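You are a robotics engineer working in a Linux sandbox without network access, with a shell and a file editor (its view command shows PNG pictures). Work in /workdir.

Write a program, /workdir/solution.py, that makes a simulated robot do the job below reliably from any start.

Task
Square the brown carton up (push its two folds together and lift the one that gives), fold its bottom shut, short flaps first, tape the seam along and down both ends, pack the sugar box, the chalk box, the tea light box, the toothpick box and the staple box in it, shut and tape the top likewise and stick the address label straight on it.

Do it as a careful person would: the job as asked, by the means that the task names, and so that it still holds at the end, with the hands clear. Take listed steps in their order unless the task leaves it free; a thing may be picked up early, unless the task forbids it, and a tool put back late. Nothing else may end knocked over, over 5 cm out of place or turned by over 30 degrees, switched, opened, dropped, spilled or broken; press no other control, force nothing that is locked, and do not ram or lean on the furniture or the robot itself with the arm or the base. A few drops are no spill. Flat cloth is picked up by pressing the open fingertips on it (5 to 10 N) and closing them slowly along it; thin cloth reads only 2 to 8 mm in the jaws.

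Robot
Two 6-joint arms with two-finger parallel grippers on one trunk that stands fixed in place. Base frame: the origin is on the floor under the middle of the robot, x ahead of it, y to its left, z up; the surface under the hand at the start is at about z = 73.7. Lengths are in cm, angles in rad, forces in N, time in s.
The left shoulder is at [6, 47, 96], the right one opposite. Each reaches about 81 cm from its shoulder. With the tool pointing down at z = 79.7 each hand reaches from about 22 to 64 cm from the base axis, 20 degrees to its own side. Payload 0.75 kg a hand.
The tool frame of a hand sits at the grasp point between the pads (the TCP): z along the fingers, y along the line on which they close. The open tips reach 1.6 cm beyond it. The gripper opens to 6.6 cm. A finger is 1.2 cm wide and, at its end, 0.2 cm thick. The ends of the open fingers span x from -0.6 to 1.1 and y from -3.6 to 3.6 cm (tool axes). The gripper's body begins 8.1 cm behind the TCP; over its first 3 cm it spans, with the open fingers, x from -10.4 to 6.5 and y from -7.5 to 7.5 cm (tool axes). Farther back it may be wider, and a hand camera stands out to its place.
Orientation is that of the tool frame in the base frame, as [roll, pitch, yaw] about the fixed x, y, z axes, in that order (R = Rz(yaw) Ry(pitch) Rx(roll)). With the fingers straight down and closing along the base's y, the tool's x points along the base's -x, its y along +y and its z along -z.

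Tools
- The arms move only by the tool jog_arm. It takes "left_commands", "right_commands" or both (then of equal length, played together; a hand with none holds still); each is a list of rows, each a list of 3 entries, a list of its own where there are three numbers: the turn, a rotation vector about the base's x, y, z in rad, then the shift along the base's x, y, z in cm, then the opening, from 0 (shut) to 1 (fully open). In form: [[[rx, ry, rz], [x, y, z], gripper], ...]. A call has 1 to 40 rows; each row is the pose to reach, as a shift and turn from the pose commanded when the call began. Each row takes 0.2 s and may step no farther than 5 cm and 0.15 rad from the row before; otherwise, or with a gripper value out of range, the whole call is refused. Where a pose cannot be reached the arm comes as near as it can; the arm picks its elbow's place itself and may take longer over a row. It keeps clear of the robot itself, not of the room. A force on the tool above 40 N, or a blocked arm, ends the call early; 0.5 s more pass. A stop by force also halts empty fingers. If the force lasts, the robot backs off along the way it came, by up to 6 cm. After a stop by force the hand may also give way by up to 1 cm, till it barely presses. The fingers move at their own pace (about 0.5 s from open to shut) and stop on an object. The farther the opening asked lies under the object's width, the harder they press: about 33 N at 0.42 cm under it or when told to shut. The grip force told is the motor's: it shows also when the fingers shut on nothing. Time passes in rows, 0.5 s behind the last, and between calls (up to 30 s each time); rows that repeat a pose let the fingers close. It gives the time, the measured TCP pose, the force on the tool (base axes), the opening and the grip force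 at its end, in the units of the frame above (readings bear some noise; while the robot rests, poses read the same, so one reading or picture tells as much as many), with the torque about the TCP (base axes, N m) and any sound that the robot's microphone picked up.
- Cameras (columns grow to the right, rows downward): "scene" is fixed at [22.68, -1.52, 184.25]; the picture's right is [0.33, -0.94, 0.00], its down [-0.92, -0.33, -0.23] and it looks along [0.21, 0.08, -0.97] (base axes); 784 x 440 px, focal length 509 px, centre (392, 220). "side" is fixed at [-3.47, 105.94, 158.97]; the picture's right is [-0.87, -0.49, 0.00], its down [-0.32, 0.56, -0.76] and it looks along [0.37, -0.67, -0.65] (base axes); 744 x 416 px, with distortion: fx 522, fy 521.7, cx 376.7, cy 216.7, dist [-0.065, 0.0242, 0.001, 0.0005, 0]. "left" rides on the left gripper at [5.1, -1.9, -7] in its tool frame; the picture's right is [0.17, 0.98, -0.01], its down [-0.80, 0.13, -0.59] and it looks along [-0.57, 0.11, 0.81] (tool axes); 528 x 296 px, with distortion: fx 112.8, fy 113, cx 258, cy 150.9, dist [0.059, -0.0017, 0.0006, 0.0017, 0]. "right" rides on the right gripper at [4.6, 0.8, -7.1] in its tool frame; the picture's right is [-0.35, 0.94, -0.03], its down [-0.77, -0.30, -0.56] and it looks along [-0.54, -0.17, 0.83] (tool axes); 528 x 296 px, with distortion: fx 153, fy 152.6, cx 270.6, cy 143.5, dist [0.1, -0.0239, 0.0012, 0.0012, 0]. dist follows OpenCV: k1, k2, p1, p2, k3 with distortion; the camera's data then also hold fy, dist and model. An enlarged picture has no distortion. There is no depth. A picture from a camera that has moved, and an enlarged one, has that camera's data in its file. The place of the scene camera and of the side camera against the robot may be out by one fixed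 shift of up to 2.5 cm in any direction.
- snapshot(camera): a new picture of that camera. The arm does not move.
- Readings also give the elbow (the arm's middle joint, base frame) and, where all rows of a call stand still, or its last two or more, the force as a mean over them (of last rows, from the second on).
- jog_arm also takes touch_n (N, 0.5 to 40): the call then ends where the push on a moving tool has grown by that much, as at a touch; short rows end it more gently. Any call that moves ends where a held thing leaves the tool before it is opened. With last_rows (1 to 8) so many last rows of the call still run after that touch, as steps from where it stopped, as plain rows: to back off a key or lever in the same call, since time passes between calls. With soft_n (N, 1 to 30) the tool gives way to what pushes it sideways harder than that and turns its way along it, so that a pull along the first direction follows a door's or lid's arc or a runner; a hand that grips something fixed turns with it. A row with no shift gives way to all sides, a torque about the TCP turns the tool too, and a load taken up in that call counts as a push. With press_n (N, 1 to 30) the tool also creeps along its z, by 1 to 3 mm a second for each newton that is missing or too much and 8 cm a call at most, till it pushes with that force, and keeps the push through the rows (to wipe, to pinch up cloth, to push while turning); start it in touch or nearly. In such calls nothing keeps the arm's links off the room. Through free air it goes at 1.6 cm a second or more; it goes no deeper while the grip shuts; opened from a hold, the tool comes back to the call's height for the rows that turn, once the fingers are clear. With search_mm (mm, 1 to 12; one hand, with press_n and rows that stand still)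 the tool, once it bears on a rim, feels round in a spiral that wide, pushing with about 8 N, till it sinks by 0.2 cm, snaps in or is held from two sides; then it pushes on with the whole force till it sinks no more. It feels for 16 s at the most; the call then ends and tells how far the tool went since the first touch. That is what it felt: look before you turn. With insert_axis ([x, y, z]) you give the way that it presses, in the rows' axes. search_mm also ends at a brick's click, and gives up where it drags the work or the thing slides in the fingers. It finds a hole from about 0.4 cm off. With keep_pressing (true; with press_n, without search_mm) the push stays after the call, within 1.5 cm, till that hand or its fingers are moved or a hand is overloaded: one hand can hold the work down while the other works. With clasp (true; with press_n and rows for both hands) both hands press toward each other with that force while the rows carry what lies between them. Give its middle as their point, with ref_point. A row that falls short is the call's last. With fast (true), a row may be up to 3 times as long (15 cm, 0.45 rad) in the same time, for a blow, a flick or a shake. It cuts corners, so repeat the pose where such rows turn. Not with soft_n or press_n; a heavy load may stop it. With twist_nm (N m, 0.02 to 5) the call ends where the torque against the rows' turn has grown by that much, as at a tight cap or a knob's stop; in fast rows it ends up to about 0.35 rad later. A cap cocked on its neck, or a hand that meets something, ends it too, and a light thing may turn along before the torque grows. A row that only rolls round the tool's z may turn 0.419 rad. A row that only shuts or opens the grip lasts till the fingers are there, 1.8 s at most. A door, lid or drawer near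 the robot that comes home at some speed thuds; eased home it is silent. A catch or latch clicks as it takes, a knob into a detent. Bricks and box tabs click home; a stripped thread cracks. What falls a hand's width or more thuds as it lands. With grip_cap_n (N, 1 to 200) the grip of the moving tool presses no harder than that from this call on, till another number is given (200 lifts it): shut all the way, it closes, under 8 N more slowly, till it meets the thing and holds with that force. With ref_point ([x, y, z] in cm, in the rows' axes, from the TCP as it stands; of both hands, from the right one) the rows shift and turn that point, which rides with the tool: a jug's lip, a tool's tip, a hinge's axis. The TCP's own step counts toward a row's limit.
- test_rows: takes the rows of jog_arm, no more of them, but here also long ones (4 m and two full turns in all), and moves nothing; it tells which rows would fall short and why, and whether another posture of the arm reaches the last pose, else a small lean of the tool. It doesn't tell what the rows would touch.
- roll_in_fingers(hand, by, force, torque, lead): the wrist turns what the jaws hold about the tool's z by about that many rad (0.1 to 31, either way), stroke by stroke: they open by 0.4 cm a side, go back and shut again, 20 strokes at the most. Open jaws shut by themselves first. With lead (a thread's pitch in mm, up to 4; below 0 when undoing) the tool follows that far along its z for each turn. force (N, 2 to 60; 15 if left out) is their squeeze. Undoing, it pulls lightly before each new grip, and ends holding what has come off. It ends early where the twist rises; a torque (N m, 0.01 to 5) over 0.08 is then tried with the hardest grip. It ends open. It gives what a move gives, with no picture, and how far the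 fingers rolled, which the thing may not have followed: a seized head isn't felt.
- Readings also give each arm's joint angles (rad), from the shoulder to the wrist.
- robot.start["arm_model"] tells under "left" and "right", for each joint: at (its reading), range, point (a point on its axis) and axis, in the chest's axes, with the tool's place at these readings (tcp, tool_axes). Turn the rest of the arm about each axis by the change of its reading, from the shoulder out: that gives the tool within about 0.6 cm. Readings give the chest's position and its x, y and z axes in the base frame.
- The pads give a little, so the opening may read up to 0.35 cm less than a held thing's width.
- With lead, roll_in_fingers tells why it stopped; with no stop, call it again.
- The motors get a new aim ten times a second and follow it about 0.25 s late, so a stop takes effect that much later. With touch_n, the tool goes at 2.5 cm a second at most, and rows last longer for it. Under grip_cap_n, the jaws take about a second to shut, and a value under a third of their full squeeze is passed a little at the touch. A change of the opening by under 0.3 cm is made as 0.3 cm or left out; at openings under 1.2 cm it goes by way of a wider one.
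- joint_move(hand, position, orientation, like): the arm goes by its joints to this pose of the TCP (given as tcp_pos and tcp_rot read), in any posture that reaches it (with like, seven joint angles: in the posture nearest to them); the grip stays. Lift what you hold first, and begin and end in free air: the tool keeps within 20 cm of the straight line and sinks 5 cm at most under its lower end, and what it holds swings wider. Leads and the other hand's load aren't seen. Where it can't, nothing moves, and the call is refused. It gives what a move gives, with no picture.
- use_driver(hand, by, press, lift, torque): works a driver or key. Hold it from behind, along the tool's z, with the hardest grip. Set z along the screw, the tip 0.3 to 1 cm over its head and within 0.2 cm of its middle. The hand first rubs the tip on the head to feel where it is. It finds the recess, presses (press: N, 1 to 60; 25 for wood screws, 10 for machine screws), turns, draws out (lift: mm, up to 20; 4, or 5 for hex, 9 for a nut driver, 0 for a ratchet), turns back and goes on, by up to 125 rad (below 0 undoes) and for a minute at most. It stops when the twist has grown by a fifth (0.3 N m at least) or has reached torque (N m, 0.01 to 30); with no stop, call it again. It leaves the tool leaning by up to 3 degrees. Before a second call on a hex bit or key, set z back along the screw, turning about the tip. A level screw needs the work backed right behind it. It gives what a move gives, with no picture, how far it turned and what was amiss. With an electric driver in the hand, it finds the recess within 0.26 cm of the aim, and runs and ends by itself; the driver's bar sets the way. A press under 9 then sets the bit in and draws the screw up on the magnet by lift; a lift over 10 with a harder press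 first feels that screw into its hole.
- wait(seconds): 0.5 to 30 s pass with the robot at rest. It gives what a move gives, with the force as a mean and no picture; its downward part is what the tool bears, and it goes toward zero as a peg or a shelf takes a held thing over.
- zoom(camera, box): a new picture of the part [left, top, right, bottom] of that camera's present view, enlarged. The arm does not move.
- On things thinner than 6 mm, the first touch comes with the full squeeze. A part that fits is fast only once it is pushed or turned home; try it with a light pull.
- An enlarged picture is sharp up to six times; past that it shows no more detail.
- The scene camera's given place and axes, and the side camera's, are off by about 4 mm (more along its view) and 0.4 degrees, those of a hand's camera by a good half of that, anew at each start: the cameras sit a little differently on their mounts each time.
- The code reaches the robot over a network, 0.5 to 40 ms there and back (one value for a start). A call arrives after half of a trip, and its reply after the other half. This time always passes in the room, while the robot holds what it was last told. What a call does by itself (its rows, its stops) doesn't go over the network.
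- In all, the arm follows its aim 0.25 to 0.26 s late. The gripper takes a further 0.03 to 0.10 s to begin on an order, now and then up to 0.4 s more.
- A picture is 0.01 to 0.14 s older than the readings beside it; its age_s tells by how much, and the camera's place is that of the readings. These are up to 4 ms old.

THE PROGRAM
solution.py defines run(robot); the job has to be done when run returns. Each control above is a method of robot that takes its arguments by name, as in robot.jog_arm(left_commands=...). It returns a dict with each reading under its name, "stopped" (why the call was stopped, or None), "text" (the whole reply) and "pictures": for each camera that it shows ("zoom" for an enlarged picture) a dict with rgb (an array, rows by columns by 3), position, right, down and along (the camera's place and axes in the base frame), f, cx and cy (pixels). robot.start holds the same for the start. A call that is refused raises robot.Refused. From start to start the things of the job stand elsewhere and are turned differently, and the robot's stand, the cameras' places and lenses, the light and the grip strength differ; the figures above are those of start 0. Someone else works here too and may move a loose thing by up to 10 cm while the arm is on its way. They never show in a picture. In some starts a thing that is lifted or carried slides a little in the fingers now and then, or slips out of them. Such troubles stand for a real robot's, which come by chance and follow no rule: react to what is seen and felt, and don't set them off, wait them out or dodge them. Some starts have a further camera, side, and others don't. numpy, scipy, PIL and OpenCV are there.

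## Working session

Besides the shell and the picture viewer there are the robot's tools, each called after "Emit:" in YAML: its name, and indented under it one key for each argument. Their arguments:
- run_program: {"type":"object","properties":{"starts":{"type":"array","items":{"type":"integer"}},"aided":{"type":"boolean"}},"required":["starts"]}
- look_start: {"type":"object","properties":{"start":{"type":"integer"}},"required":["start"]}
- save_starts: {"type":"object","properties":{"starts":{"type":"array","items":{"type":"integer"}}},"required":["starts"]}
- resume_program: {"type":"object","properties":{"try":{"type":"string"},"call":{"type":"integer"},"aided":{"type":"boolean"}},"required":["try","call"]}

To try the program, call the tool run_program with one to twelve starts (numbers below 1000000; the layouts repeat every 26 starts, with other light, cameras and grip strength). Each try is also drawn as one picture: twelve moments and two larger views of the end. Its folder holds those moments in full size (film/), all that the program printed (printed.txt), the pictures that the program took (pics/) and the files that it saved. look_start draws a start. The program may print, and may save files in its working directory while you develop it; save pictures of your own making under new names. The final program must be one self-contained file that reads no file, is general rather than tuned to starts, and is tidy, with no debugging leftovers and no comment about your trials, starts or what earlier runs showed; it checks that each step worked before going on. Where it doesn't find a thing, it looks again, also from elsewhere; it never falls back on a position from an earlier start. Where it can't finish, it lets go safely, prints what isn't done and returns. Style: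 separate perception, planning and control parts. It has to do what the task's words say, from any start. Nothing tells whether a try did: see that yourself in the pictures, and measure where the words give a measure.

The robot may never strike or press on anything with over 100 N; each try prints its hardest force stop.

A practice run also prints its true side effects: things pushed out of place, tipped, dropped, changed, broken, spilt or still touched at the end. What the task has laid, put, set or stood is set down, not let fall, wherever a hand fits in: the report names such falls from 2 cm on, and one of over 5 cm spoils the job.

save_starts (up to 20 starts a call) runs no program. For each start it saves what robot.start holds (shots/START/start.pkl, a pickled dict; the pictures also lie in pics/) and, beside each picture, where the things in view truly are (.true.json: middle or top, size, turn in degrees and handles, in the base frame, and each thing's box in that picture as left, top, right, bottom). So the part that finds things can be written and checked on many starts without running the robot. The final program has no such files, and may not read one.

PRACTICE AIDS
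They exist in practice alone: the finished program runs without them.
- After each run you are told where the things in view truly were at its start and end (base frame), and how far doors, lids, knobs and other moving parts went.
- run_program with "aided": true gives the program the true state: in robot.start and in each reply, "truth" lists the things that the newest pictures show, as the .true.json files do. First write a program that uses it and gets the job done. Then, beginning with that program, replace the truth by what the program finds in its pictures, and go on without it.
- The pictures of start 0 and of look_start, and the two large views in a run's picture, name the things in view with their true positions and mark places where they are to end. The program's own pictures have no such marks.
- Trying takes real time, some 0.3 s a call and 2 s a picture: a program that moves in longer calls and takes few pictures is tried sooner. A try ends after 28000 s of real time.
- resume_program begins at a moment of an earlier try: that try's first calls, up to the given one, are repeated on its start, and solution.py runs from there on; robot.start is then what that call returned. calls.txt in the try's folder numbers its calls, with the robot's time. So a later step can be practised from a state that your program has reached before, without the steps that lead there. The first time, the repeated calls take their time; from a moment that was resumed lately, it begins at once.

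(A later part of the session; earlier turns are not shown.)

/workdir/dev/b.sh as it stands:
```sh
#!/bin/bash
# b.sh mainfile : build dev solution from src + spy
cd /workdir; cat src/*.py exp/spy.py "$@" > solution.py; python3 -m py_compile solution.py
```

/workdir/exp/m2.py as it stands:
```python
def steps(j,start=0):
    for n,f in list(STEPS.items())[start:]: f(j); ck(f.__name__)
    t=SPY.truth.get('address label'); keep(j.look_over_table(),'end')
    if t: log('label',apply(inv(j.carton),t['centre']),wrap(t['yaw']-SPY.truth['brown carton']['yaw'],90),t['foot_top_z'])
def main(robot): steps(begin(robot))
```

```bash
cd /workdir && cat src/50_job.py
```

```text
def check(condition, failure):
    if not condition:
        raise Halt(failure)


class Job:
    """The steps of the job."""

    def __init__(self, robot):
        self.arms, self.work = Arms(robot), Workplace()
        self.sight, self.overview = Sight(robot, self.arms), None
        self.flat = self.tube = self.carton = self.gun_home = self.gun_hold = self.gun_seat = self.taken_at = None
        self.foot = LONG_HINGE + FLAP

    def travel(self, load=(), tries=3, **paths):
        """Brings the hands through free air to the beginnings of their paths."""
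        arms, blocks = self.arms, self.work.solids()
        for hand in set(HANDS) - set(paths):
            blocks = blocks + moved(arms.base[hand], arm_solids(hand, arms.joints(hand), arms.opening(hand)))
        routes = {hand: route(hand, arms.solve(hand, arms.aim[hand], arms.joints(hand)), [inv(arms.base[hand]) @ T for T in path],
                              arms.gap[hand], moved(inv(arms.base[hand]), blocks), load) for hand, path in paths.items()}
        try:
            arms.follow(**routes)
        except FellShort:
            check(tries > 1, "an arm could not get to its place")
            self.travel(load, tries - 1, **paths)

    def park(self, *hands):
        away = {hand: [parked(hand)] for hand in hands or HANDS if apart(self.arms.aim[hand], parked(hand)) > 4}
        if away:
            self.travel(**away)

    def let_go(self):
        """Eases off, sets down what the hands carry and takes them out of the way."""
        arms = self.arms
        with suppress(Halt):
            arms.move(push=both(lambda _: 0 * Z))
        for hand in HANDS:
            with suppress(Halt):
                self.withdraw(hand)
        with suppress(Halt):
            self.park()

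    def withdraw(self, hand):
        arms, work = self.arms, self.work
        gun, box = hand == "right" and self.gun_hold is not None and self.holds_gun(), hand == "left" and arms.gap[hand] + 3 < arms.opening(hand)
        if not gun and not box:
            arms.burden[hand], arms.contact[hand] = (0.0, TIP), TIP
            arms.go(hand, gap=max(arms.gap[hand], 2.0), hold=2)
        if apart(arms.aim[hand], parked(hand)) > 4:
            with suppress(Halt):
                arms.go(hand, way_out(hand, arms.aim[hand], 5.0, work.solids()), speed=6)
            arms.draw_in(hand)
        if gun:
            self.park("left")
            self.put_gun(bench_room(work.table))
        elif box:
            self.travel(left=[raised(self.taken_at, 4.5), self.taken_at], load=[block(5, 2.6, 3)])
            self.set_box_down(self.taken_at)

    def persist(self, step, look=None, tries=3):
        """Does a step. Where it fails, lets go, looks how things stand and begins it anew."""
        for _ in range(tries - 1):
            try:
                return step()
            except Halt as failure:
                print(f"Trying again: {failure}.")
                self.let_go()
                if look:
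                    look()
        return step()

    def look_over_table(self):
        self.park()
        self.overview = self.sight.look([block((22, 78), (-72, 66), (74, 78))], 0, 0.1)
        return self.overview

    def views(self):
        yield self.overview
        yield self.look_over_table()
        for hand, y in product(HANDS, (45, 15)):
            self.travel(**{hand: [pose([38, SIDE[hand] * y, 104], DOWN)]})
            view = self.sight.from_hand(hand)
            self.park()
            yield view

    def seek(self, name, find):
        """Finds a thing in the latest overview, else in a new one, else from the hands."""
        return first((T for T in map(find, self.views()) if T is not None), f"the {name} is nowhere to be seen")

    def seek_boxes(self, names):
        work = self.work
        work.boxes = {name: self.seek(name, lambda view: find_box(view, name, work.table, work.top > outline_mask(work.carton))) for name in names}

    def survey(self):
        """Finds all things while the carton lies flat."""
        work = self.work
        self.look_over_table()
        self.flat = self.seek("carton", lambda view: find_flat_carton(view, *((74, 3) if work.table is None else (work.table,))))
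        work.table, work.carton = self.flat[2, 3], [apply(self.flat, FLAT_CARTON)]
        work.top = find_table(self.overview, work.table)
        self.seek_boxes(BOXES)
        work.gun = self.seek("tape gun", lambda view: find_gun(view, work.table))
        work.label = self.seek("label", lambda view: find_label(view, work.table))
        work.feeder = [apply(work.label, FEEDER)]
        others = self.overview.paint([apply(T, box_corners(name) * 1.2) for name, T in work.boxes.items()] + work.feeder)
        work.sign = find_sign(self.overview, work.table, work.top > self.overview.plan(others, work.table))

    def calibrate(self):
        """Learns where the hands truly are, and where the scene camera is, from views of the flat carton."""
        arms = self.arms
        self.survey()
        for hand in HANDS:
            found = first((found for found in map(self.measure_arm, [hand] * 3) if found), f"the {hand} arm could not be measured")
            arms.zero[hand], arms.base[hand], arms.mount[hand] = found
            arms.aim[hand] = arms.pose(hand)
        middle = pose(np.mean([SHOULDER[hand] - apply(arms.base[hand], SHOULDER[hand]) for hand in HANDS], axis=0))
        self.sight.correction, self.work.table = middle, self.work.table + middle[2, 3]
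        for hand in HANDS:
            arms.base[hand], arms.aim[hand] = middle @ arms.base[hand], middle @ arms.aim[hand]
        self.survey()
        self.gun_home = self.work.gun

    def measure_arm(self, hand):
        looks, before = [], self.flat
        for T in viewpoints(hand, before[:3, 3], self.work.solids()):
            self.travel(**{hand: [T]})
            self.arms.call("wait", seconds=0.5)
            looks.append((self.arms.joints(hand), self.sight.from_hand(hand).hide([apply(self.work.gun, GUN_ROLL)], 2)))
        self.park()
        return fit_arm(hand, looks, before) if self.flat_unmoved() else None

    def flat_unmoved(self):
        now = fit_flat_carton(self.sight.look(self.work.carton), self.flat, 0.001)
        if now is not None and apart(now, self.flat) < 0.4:
            return True
        self.survey()
        return False

    def take_box(self, name, **limits):
        """Grips a box with the left hand and lifts it. Returns the tool's pose in the box's frame."""
        arms, work = self.arms, self.work
        arms.gap["left"], hovering = FULL_OPENING, None
        for _ in range(4):
            grasp, hold = first(box_grasps(work, name, work.boxes[name], **limits), f"the {name} cannot be gripped where it lies now")
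            if hovering is not None and travel_time(grasp, hovering, 1.5, 17) < 1:
                break
            self.travel(left=[backed(grasp, 6), grasp])
            arms.settle("left")
            hovering, box = grasp, find_box(self.sight.from_hand("left"), name, work.table, work.top)
            check(box is not None, f"the {name} is not where it was seen")
            work.boxes[name] = box
        arms.go("left", [backed(grasp, 4), grasp], speed=7)
        arms.go("left", gap=0, hold=4, grip_cap_n=14)
        self.taken_at = grasp
        self.check_box(name)
        arms.go("left", raised(grasp, 4.5), speed=8)
        self.check_box(name)
        return hold

    def check_box(self, name):
        check(abs(self.arms.opening("left") + 0.1 - BOXES[name][0][1]) < 0.45, f"the {name} is not between the fingers")

    def set_box_down(self, tool):
        self.arms.go("left", raised(tool, 0.1), speed=6)
        self.arms.go("left", gap=FULL_OPENING, hold=2)
        self.arms.go("left", backed(tool, 6), grip_cap_n=200)

    def set_box_aside(self, name, room):
        """Takes a box and sets it down on a free spot or, if it is out of reach, draws it nearer."""
        arms, work = self.arms, self.work
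        _, hold = next(box_grasps(work, name, work.boxes[name]), (None, None))
        if hold is None:
            path, arms.gap["left"] = raking(work, name), 3.0
            self.travel(left=path)
            arms.settle("left")
            arms.go("left", path[1:], speed=6)
            self.look_over_table()
            self.seek_boxes(work.boxes)
        else:
            spot = free_spot(work, name, hold, room)
            hold = self.take_box(name)
            self.travel(left=[raised(spot @ hold, 4.5), spot @ hold], load=[apply(inv(hold), box_corners(name))])
            self.check_box(name)
            self.set_box_down(spot @ hold)
            work.boxes[name] = spot

    def set_gun_aside(self):
        """Pushes the tape gun away from the carton's fold or, where it has no room to slide, lays it elsewhere."""
        path = gun_push(self.work, self.flat)
        if path is None:
            self.lift_gun()
            self.lay_gun(gun_spot(self.work, self.gun_home, bench_room(self.work.table) + [apply(self.flat, block(6, (-24, -17), (0, 10)))]))
        else:
            self.arms.gap["right"], eased = 4.0, blend(path[2], path[1], 0.4)
            self.travel(right=path)
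            self.arms.go("right", path[1:] + [eased, raised(eased, 6)], speed=5)

    def make_room(self):
        """Moves boxes and tape gun out of the way of the hands that will open the carton."""
        work = self.work
        for _ in range(14):
            room = needed_room(self.flat)
            crowding = [name for name, T in work.boxes.items() if distance(lattice([apply(T, box_corners(name))]), room) < 0]
            if crowding:
                self.set_box_aside(min(crowding, key=lambda name: np.linalg.norm(work.boxes[name][:3, 3] - SHOULDER["left"])), room)
                continue
            if clear_of_gun(self.flat, work.gun) is not None:
                return
            self.set_gun_aside()
            self.survey()
        raise Halt("the things round the carton could not be moved aside")

    def find_carton(self, guess, shape, spread=()):
        """Looks at the opened carton, which should be near the guess and have this shape. None if it isn't so."""
        for margin in (7, 18):
            view = self.sight.look(moved(guess, shape(*[0] * len(spread))), margin)
            found = fit_carton(view, guess, shape, spread)
            if found and apart(found[0], guess) < margin - 2:
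                self.work.carton = moved(found[0], shape(*found[1]))
                return found
        return None

    def fold_tip(self, hand):
        return apply(self.arms.pose(hand), FOLD_FINGER[hand])

    def touch_folds(self, heights):
        """Sets a fingertip of each hand against its fold, at a height over the table. Returns the hands' poses."""
        arms = self.arms
        for _ in range(3):
            self.persist(self.make_room, self.survey, 5)
            starts = both(lambda hand: beside_fold(hand, clear_of_gun(self.flat, self.work.gun)))
            beside = both(lambda hand: off_fold(hand, self.flat, starts[hand]))
            arms.gap.update(FOLD_GAP)
            self.travel(**both(lambda hand: [raised(beside[hand], 7), starts[hand], on_fold(hand, self.flat, starts[hand], 90)]))
            if self.flat_unmoved():
                break
        arms.move(**both(lambda hand: raised(beside[hand], 0.6)), speed=8, hold=1)
        table = {}
        for _ in range(8):
            if len(table) < 2:
                arms.move(**{hand: raised(arms.aim[hand], -0.35) for hand in HANDS if hand not in table})
                table = {hand: self.fold_tip(hand)[2] for hand in HANDS if arms.force(hand)[2] > 7} | table
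        check(len(table) == 2, "the fingertips did not find the table")
        for _ in range(18):
            low = both(lambda hand: table[hand] + heights[hand] - self.fold_tip(hand)[2])
            steps = {hand: np.sign(by) * np.clip(abs(by), 0.12, 0.3) for hand, by in low.items() if not -0.14 < by < 0.1}
            if steps:
                arms.move(**{hand: raised(arms.aim[hand], step) for hand, step in steps.items()}, speed=2)
        arms.drag = both(lambda _: np.zeros(6))
        arms.move(**both(lambda hand: starts[hand] @ inv(beside[hand]) @ arms.aim[hand]), speed=2)
        return both(lambda hand: at(self.fold_tip(hand), starts[hand][:3, :3], FOLD_FINGER[hand]))

    def push_folds(self, starts, steps):
        """Pushes the folds together; each step is an angle of the carton and a force. Returns how far apart they are."""
        along, across = self.flat[:3, :2].T
        strongest = min(self.arms.strongest_push(hand, across) for hand in HANDS)
        for angle, force in steps:
            self.arms.move(**both(lambda hand: on_fold(hand, self.flat, starts[hand], angle)), speed=3.5,
                           push=both(lambda hand: -SIDE[hand] * min(force, strongest) * rot(along, -0.41 * angle) @ across))
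        return np.linalg.norm(self.fold_tip("left") - self.fold_tip("right"))

    def open_carton(self, height):
        """Pushes the folds together and lifts the right one, touched at a height over the table, till the walls stand square."""
        starts = self.touch_folds({"left": 0.2, "right": height})
        width = self.push_folds(starts, [(2, 5)])
        check(width > 35.3, "a fingertip went over its fold")
        narrower = width - self.push_folds(starts, [(5, 22), (12, 20), (22, 16), (30, 6), (40, 5)])
        check(1 < narrower < 3.3, "the fold did not come up")
        self.push_folds(starts, [(55, 4), (72, 4), (90, 3)])
        self.flat = pose(centring(self.flat)) @ self.flat

    def overbend(self):
        """Leans the opened carton over so far that it springs back square."""
        arms, flat, across = self.arms, self.flat, self.flat[:3, 1]
        arms.go("right", push=3 * across - 8 * Z)
        arms.bear("right", 10)
        top = on_upper_wall(flat)
        arms.go("left", [backed(arms.aim["left"], 6), pose(14 * across + 2.5 * Z) @ top, raised(top, 2.5), raised(top, 0.3)], push=0 * Z)
        check(arms.bear("left", 11), "the carton did not open")
        arms.move(right=backed(arms.aim["right"], 6), push={"right": 0 * Z, "left": 2 * across - 4 * Z}, speed=6)
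        leaning = [pose(fold_arc(flat, angle) - fold_arc(flat, 90)) @ arms.aim["left"] for angle in range(89, 135, 9)]
        arms.go("left", leaning, push=-4 * Z, speed=5)
        arms.call("wait", seconds=8)
        arms.go("left", leaning[::-1] + [raised(leaning[0], 3)], push=0 * Z, speed=6)
        self.see_tube(flat @ pose(8.5 * Y))

    def grip_flaps(self, paths):
        """Goes along the paths, shuts the fingers and checks that each hand has a flap."""
        self.arms.move(**paths, speed=7)
        self.arms.move(gap=dict.fromkeys(paths, 0), hold=4, grip_cap_n=200)
        check(all(0.08 < self.arms.opening(hand) < 0.9 for hand in paths), "a flap was missed")

    def upend(self):
        """Takes the lying carton by the two short flaps that face the robot and stands it up."""
        arms, middle, approach, turning = self.arms, pose([35, 0, self.work.table]), {}, {}
        for hand in HANDS:
            approach[hand], turning[hand] = upending(hand, self.tube, middle, self.foot)
        arms.gap.update(both(lambda _: 6.0))
        self.travel(**both(lambda hand: approach[hand] + turning[hand]))
        self.grip_flaps(approach)
        arms.move(**turning, speed=7)
        arms.move(gap=both(lambda _: 3.5), hold=3)
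        self.expect_carton(lying(middle, self.foot, 90), OPEN)

    def turn_to_bench(self):
        """Lifts the upright carton by its short flaps and turns it to where both hands can work on it."""
        arms, upright, bench = self.arms, raised(self.carton, 0.5), place(*BENCH[:2], self.carton[2, 3], BENCH[2])
        holds = both(lambda hand: flap_grip(hand, -15, 5, 1))
        if apart(arms.aim["left"], upright) > 25:
            arms.gap.update(both(lambda _: 6.0))
            self.travel(**both(lambda hand: [raised(upright @ holds[hand], 6), bench @ holds[hand]]))
        self.grip_flaps(both(lambda hand: upright @ holds[hand]))
        arms.move(**both(lambda hand: [raised(blend(upright, raised(bench, 0.5), share), up) @ holds[hand]
                                       for share, up in ((0, 1.5), (0.33, 1.5), (0.66, 1.5), (1, 1.5), (1, 0.2))]), speed=8)
        arms.move(gap=both(lambda _: 3), hold=3)
        arms.move(**both(lambda hand: raised(bench @ holds[hand], 4.5)), speed=6)
        self.expect_carton(bench, OPEN)
        self.park()
        self.see_carton(OPEN)

    def expect_carton(self, carton, flaps):
        self.carton, self.work.carton = carton, moved(carton, carton_panels(flaps, self.foot > LID + 1))

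    def see_carton(self, flaps):
        """Finds the upright carton, whose upper flaps should stand at about these angles, and returns their angles."""
        found = self.find_carton(self.carton, lambda shear, *more: carton_panels(np.add(flaps, more), self.foot > LID + 1, shear), [4] + [25] * 4)
        check(found, "the carton does not stand as it should")
        self.carton = found[0]
        return np.add(flaps, found[1][1:])

    def centre_carton(self, flaps):
        """Slides the carton back to the bench if it has strayed. Returns its pose."""
        bench = place(*BENCH[:2], self.carton[2, 3], BENCH[2])
        if travel_time(self.carton, bench, 2, 6) > 1:
            self.slide_carton(bench, flaps)
        return self.carton

    def fold_short_flaps(self, splay):
        """Folds both short flaps well past shut, so that they stay mostly down."""
        arms, carton = self.arms, self.centre_carton((0, -8, -splay, -8))

        def pushing(*angles, up=0.0):
            return both(lambda hand: [raised(carton @ short_flap_push(hand, angle), up) for angle in angles])

        arms.gap.update(both(lambda _: 0.0))
        self.travel(**pushing(-20, 135, up=4.5))
        arms.move(**pushing(-20), speed=8)
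        for angles, inward in (((-5, 10), 4.5), ((25, 40), 4.5), ((60, 80, 100), 1.5), ((120, 135), -2)):
            arms.move(**pushing(*angles), push=both(lambda hand: -SIDE[hand] * inward * carton[:3, 1] - 3 * sin(angles[-1]) * Z), speed=8)
        arms.call("wait", seconds=12)
        arms.move(**pushing(120, 90), push=both(lambda _: 0 * Z), speed=8)
        arms.move(**pushing(60), speed=8)
        arms.move(**pushing(20, up=5), speed=8)
        self.park()
        check(min(self.see_carton((0, 70, -splay, 70))[1::2]) > 35, "a short flap did not stay down")

    def fold_long_flaps(self, splay):
        """Holds the short flaps down, folds the far long flap over them, then the near one over all three."""
        arms, carton = self.arms, self.centre_carton((0, 80, -splay, 80))

        def far(*how):
            return carton @ far_flap_grip(12 if splay else 0, *how)

        def near(angle, up=0.0):
            return raised(carton @ near_flap_push(angle), up)

        def span(up):
            return carton @ spanning(-3.8 if splay else -0.8, up)

        arms.gap.update(left=5.0, right=FULL_OPENING)
        self.travel(left=[far(0, 8, 4), far(0), far(40), far(80)])
        self.travel(right=[span(12), span(0)])
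        arms.move(far(0, 4.5, 2.5), span(8))
        self.grip_flaps({"left": far(0)})
        arms.go("right", span(0), speed=6)
        arms.go("left", [far(15), far(30), far(45)], speed=5)
        arms.move([far(45), far(68)], [span(4), span(10)], speed=6)
        arms.go("left", far(80))
        self.expect_carton(carton, (80, 90, -splay, 90))
        self.travel(right=[near(-18 - splay, 5), near(0), near(90)])
        arms.go("right", near(-18 - splay))
        for angles in ((-splay, -splay / 2), (0, 20), (40, 55), (68, 80)):
            level = 6 * cos(angles[-1]) * carton[:3, 0]
            arms.move(right=[near(angle) for angle in angles], push={"right": level - 6 * sin(angles[-1]) * Z, "left": -level}, speed=5)
        arms.move(gap={"left": 1.5}, push={"right": -9 * Z, "left": 0 * Z}, hold=2)
        arms.go("left", far(78, 4.5), speed=5)
        arms.go("right", [near(85), near(90, -0.4)], speed=3, push=-18 * Z)
        arms.go("left", pose(8 * Z + 4 * carton[:3, 0]) @ far(40, 10))
        arms.call("wait", seconds=12)
        arms.go("right", [near(90, 3), near(90, 9)], speed=5, push=0 * Z)
        self.expect_carton(carton, FOLDED)
        self.park()
        check(min(self.see_carton(FOLDED)[::2]) > 25, "a long flap did not stay down")

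    def slide_carton(self, goal, flaps):
        """Takes the carton between the fingertips and slides it to a place."""
        arms = self.arms
        paths = both(lambda hand: sliding(self.work, hand, self.carton, goal))
        arms.gap.update(both(lambda _: 0.0))
        self.travel(**paths)
        arms.move(**both(lambda hand: paths[hand][1]))
        for steps in ((2,), (3, 4, 5, 6), (7, 8, 9, 10)):
            along = blend(self.carton, goal, (np.mean(steps) - 2) / 8)[:3, 1]
            arms.move(**both(lambda hand: [paths[hand][step] for step in steps]), push=both(lambda hand: -4.5 * SIDE[hand] * along), speed=4)
        arms.move(**both(lambda hand: paths[hand][-2]), push=both(lambda _: 0 * Z), speed=4)
        arms.move(**both(lambda hand: paths[hand][-1]))
        self.expect_carton(goal, flaps)
        self.park()
        self.see_carton(flaps)
```

```bash
cd /workdir && cat src/52_job_tape.py src/54_job_pack.py src/56_job_label.py; dev/b.sh exp/m2.py
```

```text
    def holds_gun(self):
        return 1.6 < self.arms.opening("right") < 2.6

    def hold_gun(self, grip):
        """Notes the tool's pose in the frame of the gun that it holds."""
        self.gun_hold = grip
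        self.arms.burden["right"], self.arms.contact["right"] = gun_burden(grip), apply(inv(grip), ROLLER)

    def reach_for_gun(self):
        """Brings the right fingers down beside the gun's handle. Returns the path that lifts the gun, or None if it lies elsewhere."""
        arms, work = self.arms, self.work
        self.look_over_table()
        work.gun = self.seek("tape gun", lambda view: find_gun(view, work.table))
        path = gun_lift(work, work.gun)
        check(path, "the tape gun is out of reach")
        arms.gap["right"] = GUN_GAP
        self.travel(right=[backed(path[0], 8), *path])
        arms.settle("right")
        seen = fit_lying_gun(self.sight.from_hand("right"), work.gun)
        if seen is None or apart(seen, work.gun) > 2:
            return None
        path = [pose((apply(seen, GUN_GRIP) - apply(work.gun, GUN_GRIP)) / 2) @ T for T in path]
        arms.go("right", [backed(path[0], 6), backed(path[0], 1.8)], speed=6)
        if arms.overshoot("right")[2] < 1:
            return path
        arms.go("right", backed(path[0], 8))
        return None

    def lift_gun(self):
        arms = self.arms
        path = first(filter(None, (self.reach_for_gun() for _ in range(4))), "the tape gun is not where it was seen")
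        arms.go("right", path[0], speed=6)
        arms.go("right", gap=0, hold=4, grip_cap_n=15)
        check(self.holds_gun(), "the tape gun's handle was missed")
        self.work.gun, self.gun_seat = None, TAPING_HOLD
        self.hold_gun(TAPING_HOLD)
        arms.go("right", path[1:], speed=8)
        check(self.holds_gun(), "the tape gun has slipped out")

    def take_gun(self):
        """Lifts the tape gun and lets it swing in the fingers till it hangs across them."""
        self.lift_gun()
        self.travel(right=[aloft(25, 20)])
        self.travel(right=[aloft(25, 90), aloft(25, 140)])
        self.arms.go("right", aloft(25, 137), hold=3)
        self.arms.go("right", hold=2, grip_cap_n=200)

    def held_gun(self):
        return self.arms.pose("right") @ inv(self.gun_hold)

    def roller(self):
        return apply(inv(self.carton) @ self.held_gun(), ROLLER)

    def see_held_gun(self):
        """Finds how the gun sits in the fingers now."""
        check(self.holds_gun(), "the tape gun has slipped out")
        hold = fit_held_gun(self.sight.look(moved(self.held_gun(), GUN_BLOCKS)), self.arms.pose("right"), self.gun_seat)
        if hold is not None:
            self.hold_gun(hold)

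    def taping(self, *points):
        return [self.carton @ gun @ self.gun_hold for gun in rolled(*points)]

    def roll(self, *points, push=0 * Z, speed=8):
        """Moves the gun through the points. True if tape was heard to come off the roll."""
        self.arms.go("right", self.taping(*points), push=self.carton[:3, :3] @ push, speed=speed, turn=20)
        return "rip" in self.arms.heard()

    def roll_along(self, start, end):
        self.roll((start, ON_LID + 0.8, 10, 0), speed=3)
        self.stick([(y, ON_LID, 10, 0) for y in np.linspace(start, end, 4)], -Z, 8)

    def tape_first_half(self):
        """Holds the long flaps shut and tapes up the first end and along to the middle of the seam."""
        arms, carton, leg = self.arms, self.carton, first_leg(self.work, self.carton, self.gun_hold, 1.0)
        check(leg, "the tape gun has no room at the carton's first end")
        above = (-17, 14, -35, leg[0][3])
        arms.gap["left"] = FULL_OPENING
        self.travel(left=[seam_hold(carton, 10), seam_hold(carton, 0)], right=self.taping(above, leg[0]))
        arms.go("left", seam_hold(carton, 2), push=-8 * Z, speed=6)
        arms.go("left", seam_hold(carton, -0.4), push=-18 * Z, speed=3)
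        self.roll(above, np.add(leg[0], [-2.5, 3, 0, 0]))
        self.see_carton(SHUT)
        self.see_held_gun()
        self.gun_seat = pose(self.gun_hold[:3, 3], TAPING_HOLD[:3, :3])
        self.roll(np.add(leg[0], [-1.5, 0.3, 0, 0]))
        self.stick(leg, Y, 5)
        self.roll(np.add(leg[-1], [-0.8, -0.5, 0, 0]), speed=3)
        self.roll(np.add(leg[-1], [-0.8, 0, 0, 0]), (-ON_WALL - 0.5, 7, -30, 0), (-10, ON_LID + 1.2, 10, 0))
        self.see_held_gun()
        self.roll_along(-9.8, -0.5)

    def tape_second_half(self):
        """Brings the carton to where the gun reaches its second end, tapes on and down that end, and tears the tape off."""
        arms, middle, leg = self.arms, self.roller()[1] + 1, None
        self.roll((middle - 1, ON_LID + 1.8, 10, 0))
        arms.go("left", seam_hold(self.carton, 1.5), push=0 * Z, speed=6)
        arms.go("left", pose(8 * self.carton[:3, 1]) @ seam_hold(self.carton, 12))
        self.travel(left=[self.carton @ wall_push(7, 14), self.carton @ wall_push(0), lid_hold(self.carton, 0)])
        for _ in range(3):
            if leg is None:
                goal = finishing_place(self.work, self.carton, self.gun_hold)
                check(goal is not None, "there is no place where the tape gun reaches the carton's second end")
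                self.push_carton(goal)
                leg = last_leg(self.work, self.carton, self.gun_hold, 0.8, HOLDING_TORQUE)
        check(leg, "the carton could not be pushed into the tape gun's reach")
        self.press_lid(5.8)
        self.roll_along(middle, 9.8)
        arms.go("left", lid_hold(self.carton, 2), push=0 * Z, speed=6)
        arms.shift("left", self.carton[:3, :3] @ [3, -4, 1])
        self.roll(*leg[:3])
        self.press_lid(2)
        self.see_held_gun()
        self.roll(leg[2])
        self.stick(np.linspace(*leg[3:], 3), -Y, 5)
        self.roll(np.add(leg[-1], [1, 0, 0, 0]), speed=4)
        arms.go("left", lid_hold(self.carton, 2, 2), push=0 * Z, speed=6)
        arms.go("left", lid_hold(self.carton, 20, 12))
        self.park("left")
        arms.go("right", tearing_off(arms.aim["right"], self.carton), speed=8)
        arms.draw_in("right")

    def stick(self, points, inward, force):
        """Feeds the roller in till it bears and the tape takes, and rolls it through the points."""
        def pressed(point, deeper):
            return np.add(point, [*(deeper * inward[1:]), 0, 0])

        def feed(point, deeper, taken=False):
            while deeper < 3:
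                taken |= self.roll(pressed(point, deeper), push=force * inward, speed=3) or arms.force("right") @ way < -9
                slack = arms.overshoot("right") @ way
                if slack < (0.3 if taken else -1.2):
                    break
                deeper += max(0.35, slack)
            return deeper

        arms, way = self.arms, self.carton[:3, :3] @ inward
        depth, silent = feed(points[0], -0.7) + 0.25, 0
        for start, end in zip(points, points[1:]):
            if self.roll(pressed(start, depth), pressed(end, depth), push=1.1 * force * inward, speed=2.5):
                depth += np.clip(arms.overshoot("right") @ way, 0, 0.7)
            else:
                depth, silent = feed(end, depth + 0.35), silent + 1
        check(silent < 2, "the tape did not stick")

    def press_lid(self, aside):
        self.arms.go("left", [lid_hold(self.carton, up, aside) for up in (3, 0)], push=0 * Z, speed=8)
        self.arms.go("left", push=-18 * Z)
        self.arms.bear("left", 15)

    def lay_gun(self, spot):
        """Lays the gun that hangs from the fingers on the table."""
        arms, path = self.arms, gun_lift(self.work, spot)[::-1]
        self.hold_gun(gun_grip(25))
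        self.travel(right=path, load=gun_load(self.gun_hold))
        arms.go("right", path[1], speed=8)
        arms.burden["right"], arms.contact["right"] = (0.0, TIP), TIP
        arms.go("right", [path[2], raised(path[3], 0.4)], speed=6)
        arms.go("right", gap=GUN_GAP, hold=3)
        arms.go("right", backed(path[3], 8))
        self.work.gun, self.gun_hold = spot, None
        self.park()

    def put_gun(self, room=()):
        self.travel(right=[aloft(25, 90)])
        self.travel(right=[aloft(25, 20)])
        self.lay_gun(gun_spot(self.work, self.gun_home, room))

    def lay_down(self):
        """Lifts the carton between the fingertips, off its middle, so that it swings over, and lays it on a long wall."""
        arms, ground, goal = self.arms, raised(self.carton, -self.foot), pose([42, 0, self.work.table])

        def pivots(*steps):
            return both(lambda hand: [pivoting(hand, blend(ground, goal, share), x, z, out) for share, x, z, out in steps])

        def clasp(share):
            return both(lambda hand: -3.5 * SIDE[hand] * blend(ground, goal, share)[:3, 1])

        arms.gap.update(both(lambda _: 0.0))
        self.travel(**pivots((0, -5, 24, 3), (0, -5, 11, 0), (1, 0, 13, 0)))
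        self.see_carton(SHUT)
        ground = raised(self.carton, -self.foot)
        arms.move(**pivots((0, -5, 24, 3), (0, -5, 11, 2.5)))
        arms.settle(*HANDS)
        arms.move(**pivots((0, -5, 11, -0.4)), push=clasp(0), speed=3, hold=1)
        arms.move(**pivots((0, -4, 14, -0.4), (0, -2, 17, -0.4), (0, -2, 19, -0.4)), speed=4, hold=3)
        for share in (0.5, 1):
            arms.move(**pivots(*((s, 2 * s - 2, 19, -0.4) for s in (share - 0.25, share))), push=clasp(share), speed=6)
        arms.move(**pivots((1, 0, 12.9, -0.4)), speed=4, hold=1)
        arms.move(**pivots((1, 0, 12.9, 3)), push=both(lambda _: 0 * Z), speed=4)
        arms.move(**pivots((1, 0, 22, 4)))
        self.see_tube(goal @ pose(1.65 * X), False)
        self.foot = LID + BOARD / 2

    def see_tube(self, guess, bottom_open=True):
        """Finds the carton that lies on a long wall, and checks that it is square."""
        def tube(shear):
            return moved(raised(lying(pose()), HALF_WIDTH * (cos(shear) - 1)), carton_panels(lower=bottom_open, shear=shear))

        self.work.carton = moved(guess, tube(0))
        self.park()
        found = self.find_carton(guess, tube, [10])
        check(found and abs(found[1][0]) < 20, "the carton does not lie square")
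        self.tube = found[0]

    def push_carton(self, goal):
        """Pushes the carton by its end wall, with the gun going along over it."""
        arms, shift = self.arms, goal @ inv(self.carton)
        arms.gap["left"] = FULL_OPENING
        self.travel(left=[self.carton @ wall_push(3, 12), self.carton @ wall_push(0), goal @ wall_push(0), lid_hold(goal, 0)])
        arms.go("left", [self.carton @ wall_push(1.5), self.carton @ wall_push(0)], speed=8)
        arms.move(**both(lambda hand: shift @ arms.aim[hand]), push={"left": -2 * goal[:3, 1]}, speed=4)
        arms.go("left", goal @ wall_push(1.5), push=0 * Z)
        arms.go("left", goal @ wall_push(3, 12), gap=0)
        self.carton = goal
        self.see_carton(SHUT)

    def tape_seam(self):
        self.see_carton(FOLDED)
        start = first(starting_places(self.work, self.carton), "there is no place where the carton can be taped")
        if start is not self.carton:
            self.slide_carton(start, FOLDED)
        self.take_gun()
        self.tape_first_half()
        self.tape_second_half()
        self.travel(right=[aloft(25, 90)])
        self.see_carton(SHUT)

    def splay_near_flap(self):
        """Bends the near long flap outward, so that the left hand's camera bracket finds room over it."""
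        arms, carton = self.arms, self.carton
        arms.gap.update(left=5.0, right=0.0)
        self.travel(left=[carton @ steadying(6), carton @ steadying()])
        self.grip_flaps({"left": carton @ steadying()})
        self.travel(right=[carton @ splaying(32, 7), carton @ splaying(-95)])
        arms.go("right", carton @ splaying(32), speed=8)
        for angles in ((0, -20, -40), (-60, -80, -98)):
            outward = -5 * cos(angles[-1]) * carton[:3, 0]
            arms.move(right=[carton @ splaying(angle) for angle in angles], speed=5,
                      push={"right": outward + 5 * sin(angles[-1]) * Z, "left": -outward / 2 - 6 * Z})
        arms.call("wait", seconds=12)
        arms.go("right", [carton @ splaying(-70), carton @ splaying(-40), carton @ splaying(-40, 8)], push=0 * Z, speed=6)
        arms.go("left", gap=4, push=0 * Z, hold=2)
        arms.go("left", carton @ steadying(6), speed=8)
        self.park()
        check(self.see_carton((0, 0, -SPLAY, 0))[2] < -40, "the near flap did not stay open")

    def pack_box(self, name):
        """Sets a box in its place in the carton."""
        arms, work = self.arms, self.work
        hold = self.take_box(name, pitches=(0,), along=PACKING[name][3])
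        path, side = [self.carton @ T for T in way_in(packed(name) @ hold)], np.sign(PACKING[name][1])
        del work.boxes[name]
        arms.burden["left"] = (BOX_WEIGHT, TIP)
        self.travel(left=path, load=[apply(inv(hold), box_corners(name))])
        self.check_box(name)
        arms.go("left", path[1], speed=8)
        arms.settle("left")
        arms.go("left", path[2:], speed=5)
        self.check_box(name)
        arms.burden["left"] = (0.0, TIP)
        arms.go("left", gap=min(FULL_OPENING, BOXES[name][0][1] + 1.4), hold=2)
        if side:
            shove = [self.carton @ T for T in shoving(side)]
            arms.go("left", shove[0], speed=6)
            arms.go("left", shove[1], gap=0, hold=3, grip_cap_n=200)
            arms.go("left", shove[2:4], speed=4)
            for gap in (2.2, 4.4, FULL_OPENING):
                arms.go("left", gap=gap)
            arms.go("left", shove[4:], speed=3)
        arms.go("left", path[1::-1] if side else path[2::-1], speed=8, grip_cap_n=200)
        self.park()

    def fetch_box(self, name, waiting):
        """Finds the carton and the waiting boxes, and brings one to where it can be taken from straight above."""
        work = self.work
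        for _ in range(5):
            self.look_over_table()
            self.see_carton((0, 0, -SPLAY, 0))
            self.seek_boxes(waiting)
            if next(box_grasps(work, name, work.boxes[name], (0,), PACKING[name][3]), None) is not None:
                return self.pack_box(name)
            self.set_box_aside(name, work.carton)
        raise Halt(f"the {name} cannot be taken from above")

    def pack(self):
        for index, name in enumerate(PACKING):
            self.persist(lambda: self.fetch_box(name, list(PACKING)[index:]), tries=5)

    def fetch_label(self):
        """Brings the label over the carton. Returns the tool's pose in the label's frame, or None if it isn't in the fingers."""
        arms, work = self.arms, self.work
        self.look_over_table()
        work.label = self.seek("label", lambda view: find_label(view, work.table))
        grip, level = label_grips(work, self.carton)
        path, arms.gap["right"] = peeling(work.label, grip), 3.0
        self.travel(right=path)
        arms.go("right", path[1], speed=8)
        arms.settle("right")
        arms.go("right", path[2], speed=4)
        arms.go("right", gap=0, hold=4, grip_cap_n=200)
        arms.go("right", path[3:], speed=4)
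        over = raised(self.carton @ LABEL_PLACE, 7)
        self.travel(right=[raised(over @ level, 6), raised(over @ level, -6)], load=[apply(inv(level) @ DROOP, LABEL)])
        arms.go("right", over @ level, speed=6)
        arms.settle("right")
        self.see_carton(SHUT)
        seen = fit_label(self.sight.look([apply(over, LABEL)], 4, 0.08), over @ DROOP)
        if seen is None:
            return None
        return inv(place(*seen[:2, 3], over[2, 3], heading(seen[:3, 1]) - 90)) @ over @ level

    def stick_label(self):
        """Lays the label along the seam, holds its far end while the fingers slide out, and presses it down all over."""
        arms = self.arms
        hold = first((T for T in (self.fetch_label() for _ in range(3)) if T is not None), "the label could not be taken")
        label = self.carton @ LABEL_PLACE
        arms.go("right", [label @ pose([x, 0, up]) @ hold for x, up in ((0.4, 3.5), (0, 1.4))], speed=3)
        arms.gap["left"] = 0.0
        self.travel(left=[label @ dabbing(4, 6), label @ dabbing(-5, 0)])
        arms.go("left", label @ dabbing(4, 0), speed=5)
        arms.go("left", push=-8 * Z)
        arms.shift("right", 0.7 * Z, gap=1.5, hold=3, speed=2)
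        arms.go("right", [backed(arms.aim["right"], 4), raised(backed(arms.aim["right"], 5), 6)], speed=3)
        self.park("right")
        for gap in (0.0, 5.0):
            for x in np.linspace(4.6, -4.6, 6):
                arms.go("left", [raised(arms.aim["left"], 1.5), label @ dabbing(x, 1.5)], gap=gap, push=0 * Z, speed=6)
                arms.go("left", label @ dabbing(x, -0.2), push=-10 * Z, speed=4, hold=1)
        arms.shift("left", 6 * Z, push=0 * Z)
        self.park()
        self.see_carton(SHUT)
        seen = fit_label(self.sight.look(self.work.carton, 2, 0.08), label)
        check(seen is not None and abs(wrap(heading(seen[:3, 0]) - heading(self.carton[:3, 1]))) < 5, "the label does not lie straight")
```

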